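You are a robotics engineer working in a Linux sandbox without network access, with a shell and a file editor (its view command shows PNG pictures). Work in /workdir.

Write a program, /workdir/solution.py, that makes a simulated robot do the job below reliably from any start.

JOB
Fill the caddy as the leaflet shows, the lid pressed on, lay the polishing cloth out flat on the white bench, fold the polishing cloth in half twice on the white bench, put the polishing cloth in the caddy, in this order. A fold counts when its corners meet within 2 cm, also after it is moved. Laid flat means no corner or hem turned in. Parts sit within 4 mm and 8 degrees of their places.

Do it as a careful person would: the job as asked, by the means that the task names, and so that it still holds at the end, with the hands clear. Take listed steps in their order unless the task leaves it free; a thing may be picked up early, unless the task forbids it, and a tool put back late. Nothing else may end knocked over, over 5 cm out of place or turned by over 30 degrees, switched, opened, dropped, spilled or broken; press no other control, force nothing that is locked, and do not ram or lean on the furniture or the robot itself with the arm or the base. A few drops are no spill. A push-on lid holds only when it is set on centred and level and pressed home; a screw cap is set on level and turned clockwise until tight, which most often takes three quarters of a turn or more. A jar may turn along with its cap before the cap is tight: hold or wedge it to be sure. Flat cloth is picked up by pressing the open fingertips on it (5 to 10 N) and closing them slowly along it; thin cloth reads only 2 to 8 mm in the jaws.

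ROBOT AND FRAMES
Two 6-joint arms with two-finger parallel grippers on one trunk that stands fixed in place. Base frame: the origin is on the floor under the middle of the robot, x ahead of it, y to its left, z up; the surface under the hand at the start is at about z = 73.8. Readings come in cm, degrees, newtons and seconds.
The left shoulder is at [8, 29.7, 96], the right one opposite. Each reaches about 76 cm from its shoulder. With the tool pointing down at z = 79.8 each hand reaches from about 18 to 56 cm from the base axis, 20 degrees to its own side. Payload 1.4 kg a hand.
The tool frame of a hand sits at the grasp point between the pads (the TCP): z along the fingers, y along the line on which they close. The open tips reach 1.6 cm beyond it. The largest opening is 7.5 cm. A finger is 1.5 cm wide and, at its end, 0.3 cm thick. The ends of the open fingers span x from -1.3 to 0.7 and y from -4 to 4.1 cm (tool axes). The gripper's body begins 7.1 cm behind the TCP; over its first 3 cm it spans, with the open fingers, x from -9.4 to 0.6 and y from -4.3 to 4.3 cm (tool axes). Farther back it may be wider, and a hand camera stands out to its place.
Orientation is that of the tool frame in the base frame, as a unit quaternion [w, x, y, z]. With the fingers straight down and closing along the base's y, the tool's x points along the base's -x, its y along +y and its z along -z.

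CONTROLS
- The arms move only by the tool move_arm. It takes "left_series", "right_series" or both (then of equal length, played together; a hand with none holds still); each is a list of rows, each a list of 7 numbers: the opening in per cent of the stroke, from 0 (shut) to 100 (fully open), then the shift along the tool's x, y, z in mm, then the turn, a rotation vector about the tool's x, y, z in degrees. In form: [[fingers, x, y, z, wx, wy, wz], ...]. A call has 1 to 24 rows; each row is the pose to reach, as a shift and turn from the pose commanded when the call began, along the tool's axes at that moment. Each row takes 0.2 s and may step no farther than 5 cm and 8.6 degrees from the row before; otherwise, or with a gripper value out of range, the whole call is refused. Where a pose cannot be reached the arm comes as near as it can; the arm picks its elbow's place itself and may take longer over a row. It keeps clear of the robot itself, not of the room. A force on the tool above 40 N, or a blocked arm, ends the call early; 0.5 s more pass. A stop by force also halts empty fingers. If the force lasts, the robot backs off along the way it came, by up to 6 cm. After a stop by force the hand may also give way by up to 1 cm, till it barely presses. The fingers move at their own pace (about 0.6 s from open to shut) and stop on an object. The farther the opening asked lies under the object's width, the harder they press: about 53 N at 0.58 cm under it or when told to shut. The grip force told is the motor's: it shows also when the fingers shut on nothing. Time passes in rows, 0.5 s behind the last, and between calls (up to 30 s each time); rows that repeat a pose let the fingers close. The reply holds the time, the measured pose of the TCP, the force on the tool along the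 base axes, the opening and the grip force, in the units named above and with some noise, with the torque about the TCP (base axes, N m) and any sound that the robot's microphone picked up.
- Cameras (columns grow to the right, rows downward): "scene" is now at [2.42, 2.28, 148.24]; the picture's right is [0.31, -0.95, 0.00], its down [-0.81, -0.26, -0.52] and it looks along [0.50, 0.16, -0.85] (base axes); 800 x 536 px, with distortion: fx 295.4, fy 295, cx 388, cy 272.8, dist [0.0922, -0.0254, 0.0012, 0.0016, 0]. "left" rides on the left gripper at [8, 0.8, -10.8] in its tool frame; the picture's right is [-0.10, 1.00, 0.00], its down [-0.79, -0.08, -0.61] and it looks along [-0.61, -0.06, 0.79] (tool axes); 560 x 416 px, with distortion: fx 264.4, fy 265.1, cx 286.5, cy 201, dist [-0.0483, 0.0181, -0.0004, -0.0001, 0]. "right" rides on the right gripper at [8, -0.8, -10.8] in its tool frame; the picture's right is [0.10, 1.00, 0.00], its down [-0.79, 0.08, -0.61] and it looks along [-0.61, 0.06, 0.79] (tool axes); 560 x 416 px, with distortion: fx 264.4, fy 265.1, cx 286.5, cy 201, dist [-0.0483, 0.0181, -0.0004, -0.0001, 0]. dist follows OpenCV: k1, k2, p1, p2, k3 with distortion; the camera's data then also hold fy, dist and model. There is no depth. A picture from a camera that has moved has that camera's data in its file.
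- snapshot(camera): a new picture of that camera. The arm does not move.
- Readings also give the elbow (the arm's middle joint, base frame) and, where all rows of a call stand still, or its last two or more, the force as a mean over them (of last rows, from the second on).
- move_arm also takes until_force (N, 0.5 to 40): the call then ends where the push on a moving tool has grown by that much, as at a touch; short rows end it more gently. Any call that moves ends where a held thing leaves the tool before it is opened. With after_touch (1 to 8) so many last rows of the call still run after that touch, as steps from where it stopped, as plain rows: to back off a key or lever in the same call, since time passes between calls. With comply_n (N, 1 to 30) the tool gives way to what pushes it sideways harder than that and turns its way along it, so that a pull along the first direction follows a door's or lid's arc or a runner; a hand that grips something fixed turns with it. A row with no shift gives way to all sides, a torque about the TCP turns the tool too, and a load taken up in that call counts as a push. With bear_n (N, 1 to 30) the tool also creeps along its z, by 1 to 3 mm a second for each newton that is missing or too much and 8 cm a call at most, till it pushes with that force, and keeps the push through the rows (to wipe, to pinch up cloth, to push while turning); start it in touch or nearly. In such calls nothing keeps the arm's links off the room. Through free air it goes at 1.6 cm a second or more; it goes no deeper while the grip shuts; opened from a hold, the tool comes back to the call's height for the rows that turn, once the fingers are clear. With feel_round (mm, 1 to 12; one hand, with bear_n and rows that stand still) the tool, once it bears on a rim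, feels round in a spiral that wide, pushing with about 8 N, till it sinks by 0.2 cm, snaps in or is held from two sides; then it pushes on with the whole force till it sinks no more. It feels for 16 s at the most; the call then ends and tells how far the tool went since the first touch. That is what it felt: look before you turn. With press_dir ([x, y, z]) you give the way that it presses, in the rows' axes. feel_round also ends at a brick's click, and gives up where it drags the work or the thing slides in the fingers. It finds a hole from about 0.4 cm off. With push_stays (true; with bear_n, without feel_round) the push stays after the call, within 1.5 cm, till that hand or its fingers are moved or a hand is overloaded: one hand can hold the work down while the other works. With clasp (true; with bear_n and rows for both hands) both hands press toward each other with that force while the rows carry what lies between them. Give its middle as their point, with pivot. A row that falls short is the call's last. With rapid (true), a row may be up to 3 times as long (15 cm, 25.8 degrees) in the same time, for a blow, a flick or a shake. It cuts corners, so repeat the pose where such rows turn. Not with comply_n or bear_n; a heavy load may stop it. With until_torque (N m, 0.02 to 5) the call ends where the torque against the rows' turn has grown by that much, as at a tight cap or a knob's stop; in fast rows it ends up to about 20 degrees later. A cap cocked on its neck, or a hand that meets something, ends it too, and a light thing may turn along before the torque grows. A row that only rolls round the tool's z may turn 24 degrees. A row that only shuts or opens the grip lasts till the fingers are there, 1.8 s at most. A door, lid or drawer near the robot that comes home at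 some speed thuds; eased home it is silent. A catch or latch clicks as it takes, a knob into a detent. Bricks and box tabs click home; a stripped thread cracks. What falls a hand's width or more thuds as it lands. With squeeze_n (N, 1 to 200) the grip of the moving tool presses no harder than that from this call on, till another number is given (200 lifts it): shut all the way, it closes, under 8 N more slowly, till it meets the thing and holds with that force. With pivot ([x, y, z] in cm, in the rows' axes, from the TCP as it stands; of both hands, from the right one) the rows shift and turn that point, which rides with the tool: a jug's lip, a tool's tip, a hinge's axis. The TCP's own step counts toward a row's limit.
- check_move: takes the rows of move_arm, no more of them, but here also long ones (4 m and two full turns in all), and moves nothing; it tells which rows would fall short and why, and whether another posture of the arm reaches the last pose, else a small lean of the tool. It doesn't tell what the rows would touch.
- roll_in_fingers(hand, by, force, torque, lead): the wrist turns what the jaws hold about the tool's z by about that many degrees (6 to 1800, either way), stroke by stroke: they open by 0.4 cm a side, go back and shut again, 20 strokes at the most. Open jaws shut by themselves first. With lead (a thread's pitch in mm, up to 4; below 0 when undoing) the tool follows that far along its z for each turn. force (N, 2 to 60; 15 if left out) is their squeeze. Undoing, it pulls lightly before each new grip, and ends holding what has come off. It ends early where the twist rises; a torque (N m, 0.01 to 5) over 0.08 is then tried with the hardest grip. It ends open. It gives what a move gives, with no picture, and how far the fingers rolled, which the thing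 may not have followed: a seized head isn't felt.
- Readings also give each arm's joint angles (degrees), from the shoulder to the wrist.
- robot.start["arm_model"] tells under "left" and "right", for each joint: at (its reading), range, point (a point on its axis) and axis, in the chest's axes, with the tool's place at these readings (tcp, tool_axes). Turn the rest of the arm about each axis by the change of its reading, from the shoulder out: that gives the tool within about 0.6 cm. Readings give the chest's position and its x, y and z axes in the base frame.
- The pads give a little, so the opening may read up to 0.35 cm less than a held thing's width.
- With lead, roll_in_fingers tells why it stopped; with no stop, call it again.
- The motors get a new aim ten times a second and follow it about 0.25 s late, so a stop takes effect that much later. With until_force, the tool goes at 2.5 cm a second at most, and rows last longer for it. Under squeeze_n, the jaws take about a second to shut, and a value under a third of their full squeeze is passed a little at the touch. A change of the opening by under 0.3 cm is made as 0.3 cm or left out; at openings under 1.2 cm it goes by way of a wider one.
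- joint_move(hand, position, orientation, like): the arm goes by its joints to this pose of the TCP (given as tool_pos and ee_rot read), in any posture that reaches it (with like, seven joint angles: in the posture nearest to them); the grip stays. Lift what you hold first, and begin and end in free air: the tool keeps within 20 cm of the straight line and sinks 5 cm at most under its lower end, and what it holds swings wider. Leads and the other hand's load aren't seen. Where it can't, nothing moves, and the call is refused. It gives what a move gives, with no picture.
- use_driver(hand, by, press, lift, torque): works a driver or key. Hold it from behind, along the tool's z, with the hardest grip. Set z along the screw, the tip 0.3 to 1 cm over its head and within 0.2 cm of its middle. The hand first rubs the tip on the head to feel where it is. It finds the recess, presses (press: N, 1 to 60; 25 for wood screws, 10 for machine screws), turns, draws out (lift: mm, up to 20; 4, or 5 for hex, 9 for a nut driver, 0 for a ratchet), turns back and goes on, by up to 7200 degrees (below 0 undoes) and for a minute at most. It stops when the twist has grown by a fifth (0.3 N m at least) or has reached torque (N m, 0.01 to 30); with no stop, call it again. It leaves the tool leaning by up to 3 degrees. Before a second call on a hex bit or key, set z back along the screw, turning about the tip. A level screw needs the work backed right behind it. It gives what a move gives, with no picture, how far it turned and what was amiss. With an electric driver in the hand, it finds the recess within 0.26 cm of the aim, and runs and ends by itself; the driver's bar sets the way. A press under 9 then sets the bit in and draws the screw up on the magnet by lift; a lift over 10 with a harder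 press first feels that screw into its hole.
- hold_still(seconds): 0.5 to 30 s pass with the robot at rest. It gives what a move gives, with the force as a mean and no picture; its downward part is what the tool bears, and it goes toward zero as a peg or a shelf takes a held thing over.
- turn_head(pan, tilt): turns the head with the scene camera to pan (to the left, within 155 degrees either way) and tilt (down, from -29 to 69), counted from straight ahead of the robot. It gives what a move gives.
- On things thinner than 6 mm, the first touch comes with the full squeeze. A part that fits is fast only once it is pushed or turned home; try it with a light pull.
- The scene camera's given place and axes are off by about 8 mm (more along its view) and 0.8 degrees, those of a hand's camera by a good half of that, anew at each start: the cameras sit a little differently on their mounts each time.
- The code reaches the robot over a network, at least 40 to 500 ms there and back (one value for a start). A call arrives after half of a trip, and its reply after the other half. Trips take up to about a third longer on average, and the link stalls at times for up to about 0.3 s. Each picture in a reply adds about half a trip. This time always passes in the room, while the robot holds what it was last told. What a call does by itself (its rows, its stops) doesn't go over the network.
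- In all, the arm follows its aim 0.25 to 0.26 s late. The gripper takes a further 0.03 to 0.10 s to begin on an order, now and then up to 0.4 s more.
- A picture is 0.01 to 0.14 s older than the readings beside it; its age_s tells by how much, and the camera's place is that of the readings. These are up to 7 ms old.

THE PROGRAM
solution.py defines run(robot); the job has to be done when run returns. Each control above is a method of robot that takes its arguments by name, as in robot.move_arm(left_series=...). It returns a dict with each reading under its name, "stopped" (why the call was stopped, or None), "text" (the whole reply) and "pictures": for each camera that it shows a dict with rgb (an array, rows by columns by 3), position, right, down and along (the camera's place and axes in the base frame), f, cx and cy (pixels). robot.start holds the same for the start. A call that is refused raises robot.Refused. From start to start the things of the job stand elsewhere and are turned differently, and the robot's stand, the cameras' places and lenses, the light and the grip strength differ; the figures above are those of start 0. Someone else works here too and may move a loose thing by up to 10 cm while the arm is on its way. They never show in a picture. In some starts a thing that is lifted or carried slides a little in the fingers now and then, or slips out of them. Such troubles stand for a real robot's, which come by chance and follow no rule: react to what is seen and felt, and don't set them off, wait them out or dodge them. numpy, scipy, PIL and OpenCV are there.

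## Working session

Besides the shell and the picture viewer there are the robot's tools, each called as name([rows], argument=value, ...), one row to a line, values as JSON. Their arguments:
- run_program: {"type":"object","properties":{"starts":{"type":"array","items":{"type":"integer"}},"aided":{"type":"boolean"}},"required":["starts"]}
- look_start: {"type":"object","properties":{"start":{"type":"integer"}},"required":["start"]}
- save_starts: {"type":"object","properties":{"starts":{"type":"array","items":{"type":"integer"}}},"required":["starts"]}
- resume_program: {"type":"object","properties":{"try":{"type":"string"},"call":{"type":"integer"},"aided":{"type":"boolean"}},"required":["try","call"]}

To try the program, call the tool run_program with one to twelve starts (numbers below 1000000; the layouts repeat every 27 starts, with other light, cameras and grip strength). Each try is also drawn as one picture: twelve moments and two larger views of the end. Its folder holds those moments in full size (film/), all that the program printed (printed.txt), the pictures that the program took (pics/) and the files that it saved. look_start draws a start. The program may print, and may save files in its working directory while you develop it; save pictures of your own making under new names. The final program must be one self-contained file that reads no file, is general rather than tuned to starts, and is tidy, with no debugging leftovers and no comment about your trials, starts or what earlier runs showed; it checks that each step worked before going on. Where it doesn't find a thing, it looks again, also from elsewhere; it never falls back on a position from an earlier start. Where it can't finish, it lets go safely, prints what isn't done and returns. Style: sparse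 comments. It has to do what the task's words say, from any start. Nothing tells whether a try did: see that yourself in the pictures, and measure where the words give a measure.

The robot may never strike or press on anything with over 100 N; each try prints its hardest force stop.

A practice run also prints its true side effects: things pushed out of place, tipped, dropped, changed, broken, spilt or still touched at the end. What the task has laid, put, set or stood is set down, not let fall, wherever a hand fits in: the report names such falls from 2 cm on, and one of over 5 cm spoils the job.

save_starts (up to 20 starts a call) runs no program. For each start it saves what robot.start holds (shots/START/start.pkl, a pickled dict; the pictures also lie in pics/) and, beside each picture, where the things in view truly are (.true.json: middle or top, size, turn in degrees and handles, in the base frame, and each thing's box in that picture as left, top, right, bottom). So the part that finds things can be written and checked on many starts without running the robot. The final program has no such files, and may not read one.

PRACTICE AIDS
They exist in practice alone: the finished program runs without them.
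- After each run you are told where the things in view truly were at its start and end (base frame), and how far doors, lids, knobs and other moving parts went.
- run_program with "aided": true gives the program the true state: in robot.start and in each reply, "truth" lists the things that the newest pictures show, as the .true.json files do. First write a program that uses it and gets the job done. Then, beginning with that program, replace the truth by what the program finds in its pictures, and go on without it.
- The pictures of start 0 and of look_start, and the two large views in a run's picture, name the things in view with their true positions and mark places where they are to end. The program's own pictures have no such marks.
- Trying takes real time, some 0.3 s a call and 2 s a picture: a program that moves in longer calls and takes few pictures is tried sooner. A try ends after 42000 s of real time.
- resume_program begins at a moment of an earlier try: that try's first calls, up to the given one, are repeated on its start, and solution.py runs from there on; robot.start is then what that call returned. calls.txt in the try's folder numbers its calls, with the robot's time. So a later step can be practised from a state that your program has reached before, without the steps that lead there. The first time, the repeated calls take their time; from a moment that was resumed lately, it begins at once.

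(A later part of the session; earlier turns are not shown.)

View /workdir/v/a.png

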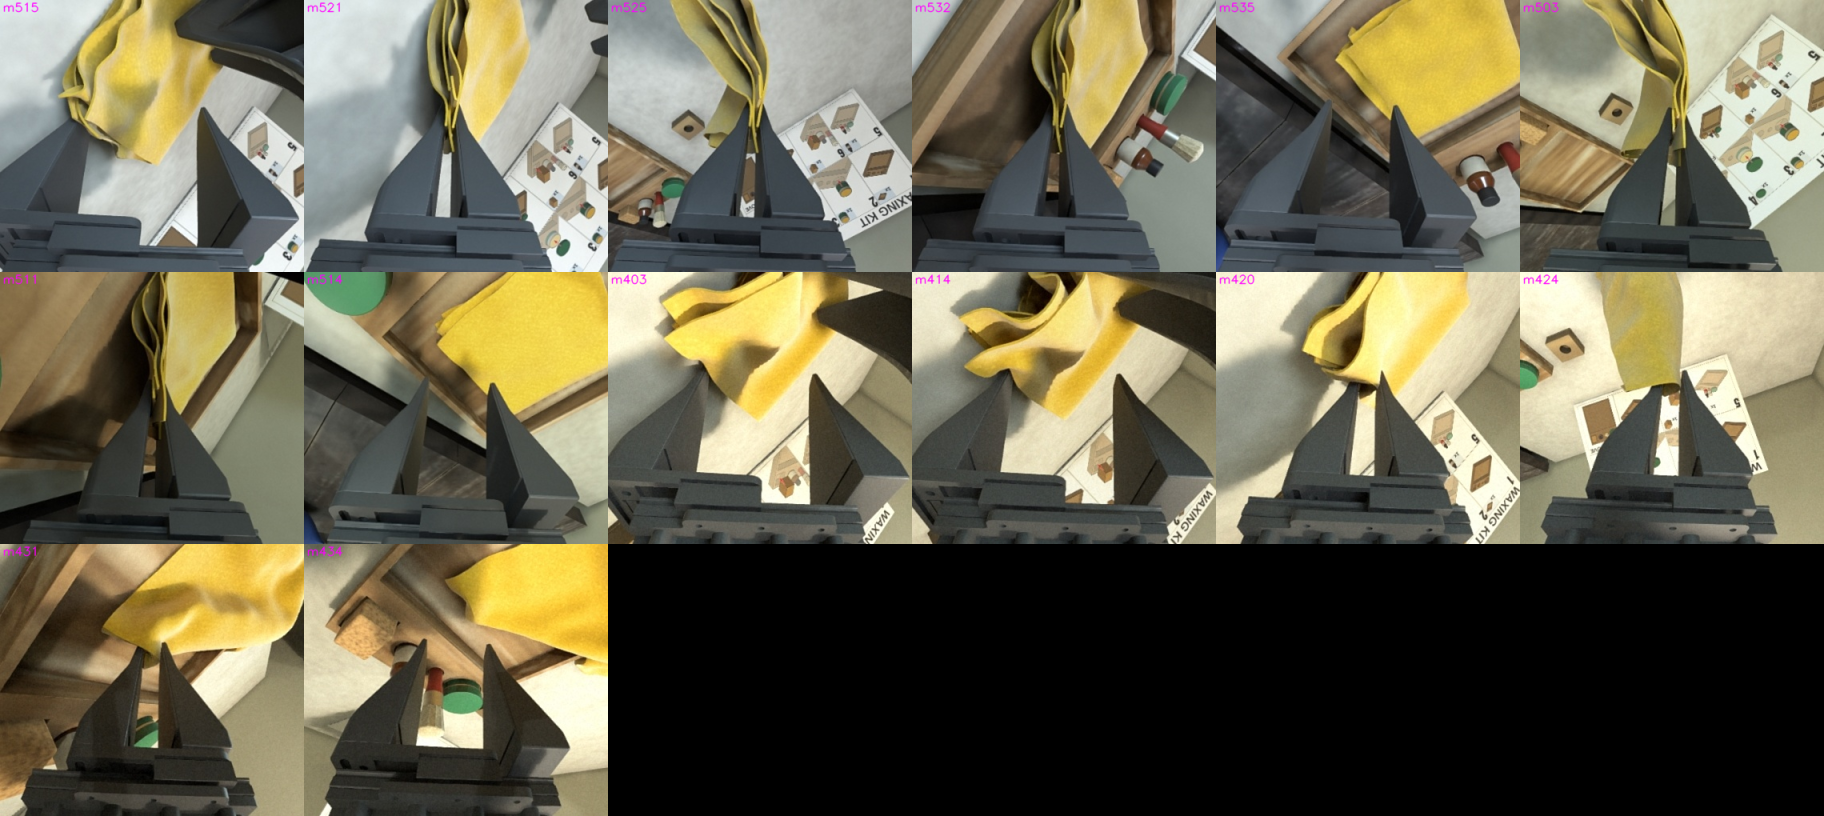

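```bash
cd /workdir/dev; wc -c *.py | tail -n 100 | sort -n | tail -n 20; cat cloth.py
```

```text
  1767 t4.py
  1956 t53.py
  2000 lib.py
  2047 t42.py
  2284 t44.py
  2291 t46.py
  2488 t17.py
  2843 t59.py
  2975 view.py
  2996 t1.py
  4591 kin.py
  8605 world.py
 10025 x0.py
 10085 p2.py
 10581 outline.py
 11531 shapes.py
 13684 rig.py
 25702 parts.py
252657 state.py
832108 total


# ---------------------------------------------------------------- laying out and folding

TURNED_IN = 1.4
HANG = {1: 46.0, 2: 37.0}
Pinch = namedtuple("Pinch", "aside short low bank bite force half lift thick")
TIP = Pinch(aside=1.0, short=1.5, low=1.4, bank=0, bite=2.9, force=5, half=1.1, lift=0.6, thick=9)
HEM = Pinch(aside=3.3, short=1.0, low=1.9, bank=BANK, bite=3.0, force=6.5, half=1.4, lift=0.5, thick=0.55)
SINGLE = Sweep(start=11.8, end=2.8, aside=2.8, bite=1.8, bank=36, short=1.7, low=2.1, thickness=0.1, dislike=(0.8, 0, 2.5))
RAISED = SINGLE._replace(start=9.5, dislike=(0.3, 0, 0.7))
DOUBLE = Sweep(start=11.5, end=3.2, aside=3.2, bite=2.1, bank=42, short=2.0, low=2.3, thickness=0.245, dislike=(0.3, 0, 1.8), width=FOLDED)
STACK = DOUBLE._replace(end=2.5, aside=0.0, bite=2.5, bank=45, short=4.7, low=3.0, thickness=0.395, pointed=True)
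SKEW = 1.5
ARC = ((16, 8), (10.5, 7.7), (5.5, 5), (1.8, 1.7), (0, 0))
SWING = ((90, 1.6), (75, 1.8), (60, 1.8), (45, 1.8), (30, 1.7), (15, 1.2), (0, 0))
RAISE = ((-0.5, 0, 45), (1, 6, 25), (5, 15, 0), (5, 26, 0))
TRAIL = ((18, 26, 0), (18.7, 16, 0), (11.5, 12, 10), (4, 5.5, 30), (0, 0, 45))


def first_fold(grip, corner, mate, tow, skew=0.0):
    """Up and back, which tows the far hem into reach, and then over onto that hem.

    A slight skew leaves the lower layer the length that it needs to go round the second crease."""
    lift = [grip.holding(corner, *step) for step in ((1.2, 5, 22), (10.4 - tow, 14, 15))]
    mate = mate.swung(skew, mate.at(CLOTH_SIDE / 2, CLOTH_SIDE / 2))
    return lift + [grip.holding(mate, back, rise, 3) for back, rise in ARC]


def second_fold(grip, corner, mate):
    """The loose corners go low round the middle of the loose hems, so that the first crease is never bent on edge."""
    far = grip.aside > FOLDED / 2
    mate = mate.shifted(mate.along * (-0.6 if far else 0.3))
    pivot, way_round = mate.at(FOLDED * far, FOLDED), mate.spin * (-1 if far else 1)
    lifted = grip.holding(corner, 0.3, 0.6, grip.bank)
    swing = [grip.holding(mate.swung(way_round * angle, pivot), 0.3 * rise, rise, 40) for angle, rise in SWING]
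    return [lifted, moved((lifted + swing[0]) / 2, UP * 2.5)] + swing


def stowing(grip, corner, place):
    """The folded cloth is hung up by its four corners and trailed into the tray."""
    return [grip.holding(corner, *step) for step in RAISE] + [grip.holding(place, *step) for step in TRAIL]


class Folder(Pincher):
    def __init__(self, robot):
        super().__init__(robot)
        self.released, self.sides, self.fumbled, self.stale, self.onward = [], [], [], 0, UP

    # Seeing

    def overview(self):
        view = self.look()
        for name in ("caddy", "stand"):
            if name not in self.world.on or self.observe(view, name, 0.6) < 0.35:
                self.track(view, name)
        return view

    def see_cloth(self):
        """The cloth's outline on the bench, from the head."""
        zone = self.bench @ pose(p=[-12, 0, 0.1])
        self.park(watch=plane_grid(zone @ pose(p=[0, 16, 0]), (22, 30), 4).reshape(-1, 3))
        pan, tilt = self.state["head pan, tilt"]
        for turn in (0, 15, -15):
            if turn:
                self.read(self.robot.turn_head(pan=pan + turn, tilt=tilt))
            view = self.overview()
            bare = ~view.hull(apply(inv(view.T) @ self.world.place("caddy"), SHAPES["caddy"].corners), 2)
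            outline = Outline(view, zone, (27, 49), bare)
            if outline.area > 30:
                self.heap = heap_points(view, self.bench, bare)
                dbg("cloth", self, outline, self.sides)
                return outline
        raise Trouble("the cloth wasn't found")

    def close_look(self, hand, point):
        view = self.look(hand)
        for name in ("caddy", "stand"):
            if name in self.world.on and self.in_sight(view, name) > 0.7:
                self.observe(view, name, 0.65)
        outline = Outline(view, pose(self.bench[:3, :3], self.grounded(point) + UP * 0.15), (20, 20), ~self.cover(view, "bench"))
        dbg("close", self, view, outline)
        return outline

    def grounded(self, point):
        return np.r_[point[:2], self.world.level]

    def crowding(self, points):
        """How badly cloth at these points would lie."""
        inside = apply(inv(self.bench), points)[:, 0].min() + BENCH_HALF[0]
        return (max(0, 4.5 - self.distance(points + UP, ["cloth"]).min()) / 1.5) ** 2 + max(0, 2.5 - inside) ** 2

    def find_site(self):
        """Where to lay the cloth so that it can be folded, even if it comes to lie a little off; x is the way from the robot."""
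        def rough(T):
            total = self.crowding(apply(T, square)) + (heading(T[:3, 0]) / 70) ** 2
            for hand in HANDS:
                corners = apply(T, np.array([[-1, SIDE[hand], 0], [1, SIDE[hand], 0]]) * 13.5)
                far = norm((corners - arm_root(hand)) * LEVEL)
                wall = BENCH_HALF[1] - apply(inv(self.bench), corners)[:, 1]
                total += (np.maximum([(far - 50) / 9, (far - 66) / 1.5, (28 - far) / 4, (16 - wall) / 5], 0) ** 2).sum()
            return total

        def misses(T):
            near = zip(HANDS, square_hems(T, CLOTH_SIDE)[3])
            return sum(min([12] + [cost for cost, *_ in self.grips_on(SINGLE._replace(hand=hand), corner, lambda grip: [grip.holding(corner, 1, 9, 20)])])
                       for hand, corner in near)

        square = plane_grid(pose(), [CLOTH_SIDE / 2] * 2, CLOTH_SIDE / 10).reshape(-1, 3)
        spots = plane_grid(pose(p=[-11, 19, 0]), (8, 12), 2).reshape(-1, 3)
        sites = [self.bench @ pose(rot_z(turn), spot) for spot in spots for turn in range(-30, 111, 10)]
        best = (np.inf,)
        for cost, site in sorted(zip(map(rough, sites), sites), key=by_score)[:200]:
            for share, shift, turn in ((0.5, 0, 0), (0.3, -2.5, -6), (0.3, -2.5, 6), (0.2, 3, 0)):
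                cost += share * misses(site @ pose(rot_z(turn), [shift, -turn / 3, 0])) if cost < best[0] else 0
            cost += min(self.plan_first(square_hems(site, CLOTH_SIDE))[0] / 2, 25) if cost + 1 < best[0] else 1
            best = min(best, (cost, site), key=by_score)
        dbg("site", self, *best)
        return best[1]

    # Laying out

    def take(self, stances, find, inward, grip):
        """Pinches the cloth where a close look shows it to be. Gives the stances used."""
        hands, used, deeper = list(stances), {}, 0.0
        for hand in hands:
            self.hover(hand, stances[hand], grip.bite + MARGIN)
        for _ in range(3):
            for hand in hands:
                used[hand] = find(hand, self.close_look(hand, stances[hand][:3]))
                if used[hand] is None:
                    raise Slip("the cloth wasn't where it had been seen")
            self.pinch({hand: moved(used[hand], inward * deeper) for hand in hands}, inward, grip)
            if not all(map(self.has_cloth, hands)):
                grip = grip._replace(force=grip.force + 2, half=0.7 * grip.half, lift=0.5 * grip.lift)
                deeper += 0.6
            hands = [hand for hand in hands if not self.has_cloth(hand) or self.gap(hand) > grip.thick]
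            for hand in hands:
                self.carry({hand: [moved(used[hand], UP * 0.8)]}, 1.0)
                self.jaws(hand, grip.bite + MARGIN)
                self.carry({hand: [drawn_back(used[hand])]})
            for hand in HANDS:
                self.sync(hand)
            if not hands:
                return used
        raise Slip("the cloth wasn't gripped")

    def take_tip(self, hand, stance, tip):
        def find(_, outline):
            point = outline.tip(tip.point, tip.inward)
            if point is not None:
                return moved(stance, (point - tip.point) * LEVEL)
            return stance if outline.share(stance[:3] + BALL)[1] > 0.3 else None

        stance = banked(stance, 4 * left_of(toward(stance[3])) @ tip.inward)
        self.take({hand: stance}, find, tip.inward, TIP)

    def take_hem(self, ways, corners):
        def find(hand, outline):
            found = outline.corner(corners[hand])
            dbg("corner", self, outline, corners[hand], found)
            return found and gone_along(ways[hand][0], corners[hand], found)

        self.take({hand: way[0] for hand, way in ways.items()}, find, corners["left"].inward, HEM)

    def tip_stances(self, tips):
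        """For pinching tips of the cloth. Two hands close across the line between them."""
        between, stances = np.mean([tip.point for tip in tips.values()], 0), {}
        for hand, tip in tips.items():
            along = unit(between - tip.point) if len(tips) == 2 else tip.inward
            bite = tip.inward * 0.8 + along * 0.9 if tip.square > 0.3 and len(tips) == 2 else tip.inward * 1.7
            stances[hand] = stance_at(self.grounded(tip.point + bite), heading(along))
        return stances

    def lift_ways(self, starts, middle):
        """Ways from these stances up to over the site, and down again there."""
        between = np.mean([start[:3] for start in starts.values()], 0)
        turn = wrap(heading(self.site[:3, 1]) - heading(starts["left"][:3] - between)) if len(starts) == 2 else 0.0
        stages = ((between, 0, 0), (0.5 * (between + middle), 20, 0.3),
                  (self.site[:3, 3], HANG[len(starts)], 1), (self.site[:3, 3], 1, 1))
        return {hand: [stance_at(self.grounded(at) + UP * height + rot_z(share * turn) @ (start[:3] - between), start[3] + share * turn)
                       for at, height, share in stages] for hand, start in starts.items()}

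    def hem_ways(self, outline, corners):
        """For lifting the cloth by a hem, clear of any corner that is turned in."""
        starts = {}
        for hand, corner in corners.items():
            point = corner.at(max(HEM.aside, 1.4 * outline.lack(corner) + 2.2), (HEM.bite - MARGIN) / 2)
            starts[hand] = stance_at(self.grounded(point), heading(corner.along), bank=4 * corner.spin)
        return self.choose(self.lift_ways(starts, outline.points.mean(0)), 24, flip=0.5)

    def best_hold(self, outline, luck):
        """What to lift the cloth by: best of all a straight, smooth hem, else tips."""
        tips = [tip for tip in outline.vertices() if apply(inv(self.bench), tip.point + tip.inward * 1.9)[0] > 0.5 - BENCH_HALF[0]]
        worth, middle = {}, outline.points.mean(0)
        for tip in tips:
            before = [square for point, square in self.released if norm((point - tip.point) * LEVEL) < 7]
            tip.square = max([tip.square] + [0.6 * square for square in before])
            worth[tip] = min(tip.square, 0.6) - (0.3 + 0.4 * self.stale) * bool(before) + luck()
        holds = [(worth[tip] - 0.6, {hand: tip}) for tip in tips for hand in HANDS]
        for a, b in itertools.permutations(tips, 2):
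            span, bulge = norm(a.point - b.point) / CLOTH_SIDE, outline.bulge(a, b)
            hem = min(span, 1) * (0.5 + min(max(a.square, b.square), 0.6)) / (1 + (bulge / 1.5) ** 2)
            if span > 0.4:
                holds.append((worth[a] + worth[b] + (hem if span < 1.07 else -1.0), {"left": a, "right": b}))
        hems = outline.hems() if outline.area > 0.7 * CLOTH_SIDE ** 2 else []
        for a, b in hems:
            lacks = outline.lack(a), outline.lack(b)
            if 0.92 < norm(a.point - b.point) / CLOTH_SIDE < 1.07 and outline.stray(a, b) < 1.0 and max(lacks) < 3.6:
                value = 4.2 - outline.ruffle(a, b) / min(outline.ruffle(*ends) for ends in hems) - 0.12 * sum(lacks) + luck()
                holds += [(value, dict(zip(HANDS, ends))) for ends in ((a, b), (b, a))]
        best = (-np.inf, None, None)
        for value, hold in sorted(holds, key=lambda entry: -entry[0]):
            if value > best[0]:
                if isinstance(hold.get("left"), Corner):
                    cost, ways = self.hem_ways(outline, hold)
                else:
                    cost, ways = self.choose(self.lift_ways(self.tip_stances(hold), middle), 80, flip=0.5)
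                dbg("hold", self, value, cost, hold)
                if value - 0.25 * cost > best[0]:
                    best = (value - 0.25 * cost, hold, ways)
        if best[1] is None:
            raise Trouble("no hand reaches the cloth")
        return best[1:]

    def span(self):
        return norm(self.stance["left"][:3] - self.stance["right"][:3])

    def stretch(self):
        """Moves the hands apart till the cloth holds them back."""
        def spans():
            return self.span(), norm(self.tips("left") - self.tips("right"))

        def widen(by):
            self.carry({hand: [moved(self.stance[hand], self.site[:3, 1] * SIDE[hand] * by / 2)] for hand in HANDS})

        asked, got = spans()
        while asked - got < 1.7 and got < 41 and all(map(self.has_cloth, HANDS)):
            widen(1.6)
            asked, got = spans()
        dbg("stretch", self, asked, got)
        widen(got + 0.7 - asked)

    def plan_trail(self, turns, runs, half, grip, ending):
        """The best way to lower the hanging cloth while drawing it along, so that it trails out flat.

        Gives the ways, which go on as the ending says, and the corner that will lie behind each hand."""
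        hands = [hand for hand in HANDS if self.has_cloth(hand)]
        across, trials = self.site[:3, 1], []
        drop = HANG[len(hands)] - 10
        for turn, aside, run, drag in itertools.product(turns, (0, 3, -3, 6, -6), runs, (12, 8, 4)):
            way = rot_z(turn) @ self.site[:3, 0]
            middle = self.site[:3, 3] + way * run + across * aside
            strip = plane_grid(pose(rot_z(heading(way)), middle), half, 1)
            cost = self.crowding(strip.reshape(-1, 3)) + max(0, 2 - self.distance(strip[0] - way * drag + UP, ["cloth"]).min())
            cost += (aside / 4) ** 2 + (3 * run / np.ptp(runs)) ** 2 - 2 * abs(way @ across) - drag / 2
            trials.append((cost, way, middle - way * half[0], drag))
        best = (np.inf,)
        for cost, way, hem, drag in sorted(trials, key=by_score):
            if cost + 3 < best[0]:
                ways, corners = {}, {}
                for hand in hands:
                    out = across * SIDE[hand] * (len(hands) - 1)
                    corners[hand] = Corner(hem + out * half[1], -out, way)
                    azimuth, tilt = self.stance[hand][3:5]
                    azimuth += wrap(heading(way) + 90 - azimuth, 180)
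                    ways[hand] = [stance_at(corners[hand].at(grip.aside, x, drop + z), azimuth, tilt) for x, z in ((-drag, 2), (4, -2.7))]
                    ways[hand] += ending(corners[hand], azimuth)
< truncated lines 290-436 >
...r)
            strain, balls = self.strain(grip.hand, course + onward(grip), len(course))
            if balls:
                yield cost + strain + max(0, 40 * self.wedging(grip, corner) - tilt) / 5, grip, balls

    def plan_pin(self, hand, point, corner, balls):
        """How a hand holds the cloth down while the other sweeps a hem. Gives (cost, stance)."""
        cost, ways = self.choose({hand: [stance_at(point + UP * 0.2, heading(-corner.inward), 24)]}, 80, flip=2, passing=balls[:6])
        return cost, ways and ways[hand][0]

    def plan_hem(self, holds, onward):
        """How the hands take a hem by its corners, one after the other. Gives (cost, the holds with their grips, the pin)."""
        def options(grip, hand, corner, *more):
            return [(cost, (grip, corner, *more), balls)
                    for cost, grip, balls in self.grips_on(grip._replace(hand=hand), corner, lambda grip: onward(grip, corner, *more))]

        def pins(hand, corner, *_):
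            for tilt in (12, 24, 36):
                stance = SINGLE._replace(hand=hand, tilt=tilt).stance(corner, 2, 6, 0, 0)
                cost, balls = self.strain(hand, [stance], 1)
                if balls:
                    yield cost + tilt / 100, stance, balls[0]

        best = (np.inf,)
        for first, second in (holds, holds[::-1]):
            firsts = options(SINGLE, *first)
            seconds = firsts and options(RAISED, *second)
            pinned = seconds and list(pins(*second))
            for a, b, pin in itertools.product(firsts, seconds, pinned):
                cost = a[0] + b[0] + pin[0] + 3 * (first[0] in self.fumbled)
                if cost < best[0]:
                    cost += self.clash(min(map(apart, a[2][:6] + a[2][6:7] * 6 + a[2][6:], [pin[2]] * 6 + b[2])))
                    best = min(best, (cost, [a[1], b[1]], pin[1]), key=by_score)
        return best

    def plan_first(self, hems):
        """Gives (cost, each hand's grip with its corner and that one's mate, the pin, how far to tow, the second fold's way)."""
        best = (np.inf,)
        for pairs, tow in itertools.product(facing(hems), (16, 12, 8, 3)):
            holds = [(hand, corner, mate.shifted(mate.inward * (tow - 1))) for hand, (corner, mate) in zip(HANDS, pairs)]
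            strip = np.array([holds[0][2].at(0, FOLDED), holds[1][2].at(0, FOLDED), holds[1][2].point, holds[0][2].point])
            cost = self.crowding(np.linspace(strip, np.roll(strip, 1, 0), 8).reshape(-1, 3))
            strain, *plan = self.plan_hem(holds, lambda *hold: first_fold(*hold, tow)) if cost + 1 < best[0] else [np.inf]
            if cost + strain + 0.5 < best[0]:
                later, *second = self.plan_second(hems_of(strip), pairs[0][0].inward)
                onward = second[1].inward if second else pairs[0][0].along
                best = min(best, (cost + strain + min(later, 30), *plan, tow, onward), key=by_score)
        return best

    def plan_second(self, hems, side, onward=UP):
        """Gives (cost, grip, corner, its mate, the other hand's stance)."""
        best = (np.inf,)
        for (corner, mate), hand in itertools.product(sum(facing(hems), []), HANDS):
            if abs(corner.along @ side) < 0.7:
                continue
            grip = DOUBLE._replace(hand=hand, aside=FOLDED - 3.6 if corner.along @ side > 0 else DOUBLE.aside)
            for cost, grip, balls in self.grips_on(grip, corner, lambda grip: second_fold(grip, corner, mate)):
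                cost += 12 * (corner.inward @ onward < -0.5)
                if cost + 0.3 < best[0]:
                    extra, pin = self.plan_pin(OTHER[hand], corner.at(FOLDED / 2, 17), corner, balls)
                    best = min(best, (cost + extra, grip, corner, mate, pin), key=by_score)
        return best

    def tray_corners(self, spin):
        caddy = self.world.place("caddy")
        middle = pose(caddy[:3, :3], self.grounded(apply(caddy, TRAY_MIDDLE)))
        return [corner for corner in sum(square_hems(middle, FOLDED), ()) if corner.spin == spin]

    def plan_stow(self, loose):
        """Gives (cost, grip, corner, which of the tray's corners it goes to, the other hand's stance)."""
        best = (np.inf,)
        for corner, hand in itertools.product((loose, loose.turned()), HANDS):
            for cost, grip, balls in self.grips_on(STACK._replace(hand=hand), corner):
                if cost + 0.3 < best[0]:
                    extra, pin = self.plan_pin(OTHER[hand], corner.at(FOLDED / 2, 12), corner, balls)
                    for index, place in enumerate(self.tray_corners(corner.spin) if cost + extra < best[0] else []):
                        strain = self.strain(hand, stowing(grip, corner, place), 0)[0]
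                        best = min(best, (cost + extra + strain, grip, corner, index, pin), key=by_score)
        return best

    def plan_shove(self, loose):
        """How to push and turn the folded cloth so that it can be stowed. Gives (cost, ways, turn)."""
        start, trials = self.grounded(loose.at(FOLDED / 2, FOLDED / 2)), []
        root = min(map(arm_root, HANDS), key=lambda root: norm(root - self.world.place("caddy")[:3, 3]))
        rim = np.array([toward(angle) for angle in range(0, 360, 20)]) * 0.65 * FOLDED
        for spot, hand, extra in itertools.product(plane_grid(pose(p=start), (12, 12), 4).reshape(-1, 3), HANDS, (0, 25, -25, 50, -50)):
            turn = wrap(heading(spot - root) + extra - heading(loose.diagonal))
            ahead = heading((start + spot) / 2 - arm_root(hand))
            for tilt in (0, 15, 30):
                way = np.linspace(stance_at(start, ahead - turn / 2, tilt), stance_at(spot, ahead + turn / 2, tilt), 5)
                if not any(self.reach(hand, stance)[1] for stance in way[[0, -1]]):
                    cost = self.crowding(spot + rim) + norm(spot - start) / 15 + abs(turn) / 90 + (abs(extra) + tilt) / 50
                    trials.append((cost + max(0, norm((spot - root) * LEVEL) - 54) / 3, hand, way, turn))
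                    break
        best = (np.inf,)
        for count, (cost, hand, way, turn) in enumerate(sorted(trials, key=by_score)[:80]):
            if cost + count / 5 < best[0] and self.strain(hand, way, 1)[0] < 3:
                stows = [self.plan_stow(loose.swung(turn + error, start).shifted(way[-1, :3] - start))[0] for error in (-8, 8)]
                best = min(best, (cost + min(stows) + min(np.ptp(np.minimum(stows, 99)), 6) / 2, {hand: way}, turn), key=by_score)
        return best

    # Folding and stowing

    def find_corner(self, grip, corner):
        outline = self.close_look(grip.hand, corner.point)
        found = outline.corner(corner, grip.width)
        dbg("corner", self, outline, corner, found)
        return found

    def take_layers(self, grip, corner):
        """Sweeps a hem till all its layers are in the jaws. Gives the corner as it was seen."""
        hand = grip.hand
        for bank, press, least in ((15, 3.5, 0.9), (22, 3, 0.7), (10, 4.5, 0.4), (18, 2, 0)):
            found = self.find_corner(grip, corner)
            if not found or norm(found.point - corner.point) > 4:
                raise Slip("the cloth wasn't where it had been seen")
            corner = found
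            self.sweep(grip, corner, bank, press, least)
            if self.has_cloth(hand) and self.gap(hand) > grip.thickness:
                return corner
            self.carry({hand: [moved(self.stance[hand], UP)]})
            self.let_go([hand], -corner.inward)
            self.sync(hand)
            self.carry({hand: [drawn_back(grip.watching(corner))]})
        self.fumbled = [hand]
        raise Blocked("the cloth's hem wasn't gripped")

    def take_pinned(self, grip, corner, pin):
        other = OTHER[grip.hand]
        self.hover(grip.hand, grip.watching(corner), WIDE)
        self.hover(other, pin, WIDE)
        self.touch(other, pin, 4)
        try:
            return self.take_layers(grip, corner)
        finally:
            self.carry({other: [moved(pin, UP * 6 + corner.inward * 3)]})

    def take_both(self, holds, pin):
        """The first hand takes its corner and lifts it, which raises the hem for the second."""
        first, second = map(list, holds)
        first[1] = self.take_pinned(*first[:2], pin)
        self.lead({first[0].hand: [first[0].holding(first[1], 0, 1, first[0].bank), first[0].holding(first[1], 1.2, 5, 22)]})
        for hand in HANDS:
            self.sync(hand)
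        self.carry({second[0].hand: [drawn_back(second[0].watching(second[1]))]}, free=True)
        second[1] = self.take_layers(*second[:2])
        return first, second

    def lead(self, ways, step=1.2):
        self.carry({hand: [self.eased(hand, stance) for stance in way] for hand, way in ways.items()}, step, free=True)
        if not all(map(self.has_cloth, ways)):
            raise Slip("the cloth has slipped")

    def close_fold(self, hands, mate):
        self.lead({hand: [self.stance[hand]] for hand in hands})
        dbg("tell", self, "down", hands[0], mate)
        self.let_go(hands, -mate.inward, 6.5 - max(0, self.stance[hands[0]][5] * mate.spin) / 20)
        dbg("tell", self, "off", hands[0], mate)
        self.sides.append(-mate.inward)

    def fold_once(self, outline):
        cost, *plan = self.plan_first(outline.hems())
        dbg("fold", self, cost, plan)
        if np.isinf(cost):
            raise Blocked("the cloth lies badly for folding")
        holds, pin, tow, self.onward = plan
        skew = SKEW * np.sign(left_of(holds[0][1].inward) @ self.onward)
        holds = self.take_both(holds, pin)
        span = self.span()
        for stage in (slice(1), slice(1, 4), slice(4, 5), slice(5, 6), slice(6, 7)):
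            if stage.stop > 4:
                holds = [(grip, corner, self.find_corner(grip, mate) or mate) for grip, corner, mate in holds]
            ways = {hold[0].hand: np.array(first_fold(*hold, tow, skew)[stage]) for hold in holds}
            between = ways["left"][:, :3] - ways["right"][:, :3]
            for hand, way in ways.items():
                way[:, :3] += SIDE[hand] * (unit(between) * span - between) / 2
            self.lead(ways)
            for hand in HANDS:
                self.sync(hand)
        self.close_fold(list(ways), holds[0][2])

    def fold_again(self, outline):
        cost, *plan = self.plan_second(outline.hems(), self.sides[0], self.onward)
        dbg("fold", self, cost, plan)
        if cost > 9 and self.slide_strip(outline, cost):
            return
        if cost > 30:
            raise Blocked("the cloth lies badly for folding")
        grip, corner, mate, pin = plan
        self.make_way({grip.hand: [grip.watching(mate)]})
        self.hover(grip.hand, grip.watching(mate), WIDE)
        mate = self.find_corner(grip, mate)
        if not mate:
            raise Slip("the cloth wasn't where it had been seen")
        way = second_fold(grip, self.take_pinned(grip, corner, pin), mate)
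        self.lead({grip.hand: way[:1]})
        self.sync(grip.hand)
        dbg("tell", self, "lift", grip.hand, corner)
        self.make_way({grip.hand: way})
        self.lead({grip.hand: way[1:]}, 1.0)
        self.close_fold([grip.hand], mate)

    def stow(self, outline):
        """Lays the folded cloth in the tray, or turns it for that. Gives whether it is in."""
        loose = max(outline.hem(self.sides[0]), key=lambda corner: corner.point @ self.sides[1])
        self.sides[:] = -loose.inward, -loose.along
        cost, *plan = self.plan_stow(loose)
        dbg("fold", self, cost, plan)
        if cost > 5:
            better, *shove = self.plan_shove(loose)
            dbg("lay", self, better, shove and shove[0])
            if better + 1 < cost:
                ways, turn = shove
                self.shove(ways)
                self.sides[:] = [rot_z(turn) @ side for side in self.sides]
                return False
        if np.isinf(cost):
            raise Blocked("the folded cloth can't be brought to the caddy")
        grip, corner, index, pin = plan
        corner = self.take_pinned(grip, corner, pin)
        for stage in (slice(1), slice(1, len(RAISE))):
            way = stowing(grip, corner, self.tray_corners(corner.spin)[index])
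            self.lead({grip.hand: way[stage]})
            self.sync(grip.hand)
            dbg("tell", self, "lift", grip.hand, corner)
            self.make_way({grip.hand: way})
        self.overview()
        place = self.tray_corners(corner.spin)[index]
        ways = {grip.hand: stowing(grip, corner, place)[len(RAISE):]}
        self.settle(ways)
        self.lead(ways, 1.0)
        dbg("tell", self, "down", grip.hand, place)
        self.let_go([grip.hand], -place.diagonal)
        dbg("tell", self, "off", grip.hand, place)
        return True

    def put_down(self):
        """After a mishap: lowers what the hands hold of the cloth onto the bench."""
        hands = [hand for hand in HANDS if self.has_cloth(hand)]
        if hands:
            self.carry({hand: [np.r_[self.grounded(self.stance[hand]) + UP * 1.5, self.stance[hand][3:]]] for hand in hands})
            self.let_go(hands, np.zeros(3))

    def lay_flat(self, outline, anew):
        """Lifts and lays the cloth till it lies flat with no corner or hem turned in. Gives its outline."""
        self.site = self.find_site()
        area, dice = 0.0, np.random.default_rng(0)
        for lays in range(30):
            try:
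                if outline.flaw([]) < 1 + 0.03 * lays and (lays or not anew):
                    outline = self.tidy(outline)
                    if outline.flaw([]) < 1.2 + 0.03 * lays and all(outline.lack(corner) < TURNED_IN for corner, _ in outline.hems()):
                        return outline
                self.stale, area = (self.stale + 1) * (abs(outline.area - area) < 40), outline.area
                self.spread(outline, lambda: dice.normal(0, 0.03 + 0.06 * self.stale))
            except Slip as slip:
                dbg("slip", self, slip)
                self.put_down()
            outline = self.see_cloth()
        raise Trouble("the cloth doesn't lie flat")

    def pack_cloth(self):
        """Takes the cloth on, step by step, from whatever state it is seen in."""
        sides, blocked = self.sides, 0
        for _ in range(24):
            outline, astray = self.see_cloth(), blocked > 1
            while sides and (astray or outline.flaw(sides) > 2.4):
                sides.pop()
            try:
                if not sides:
                    self.fold_once(self.lay_flat(outline, astray))
                elif len(sides) == 1:
                    self.fold_again(outline)
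                elif self.stow(outline):
                    return
                blocked = 0
            except Slip as slip:
                dbg("slip", self, slip)
                blocked = blocked % 2 + isinstance(slip, Blocked)
                self.put_down()
        raise Trouble("the cloth isn't folded")
```

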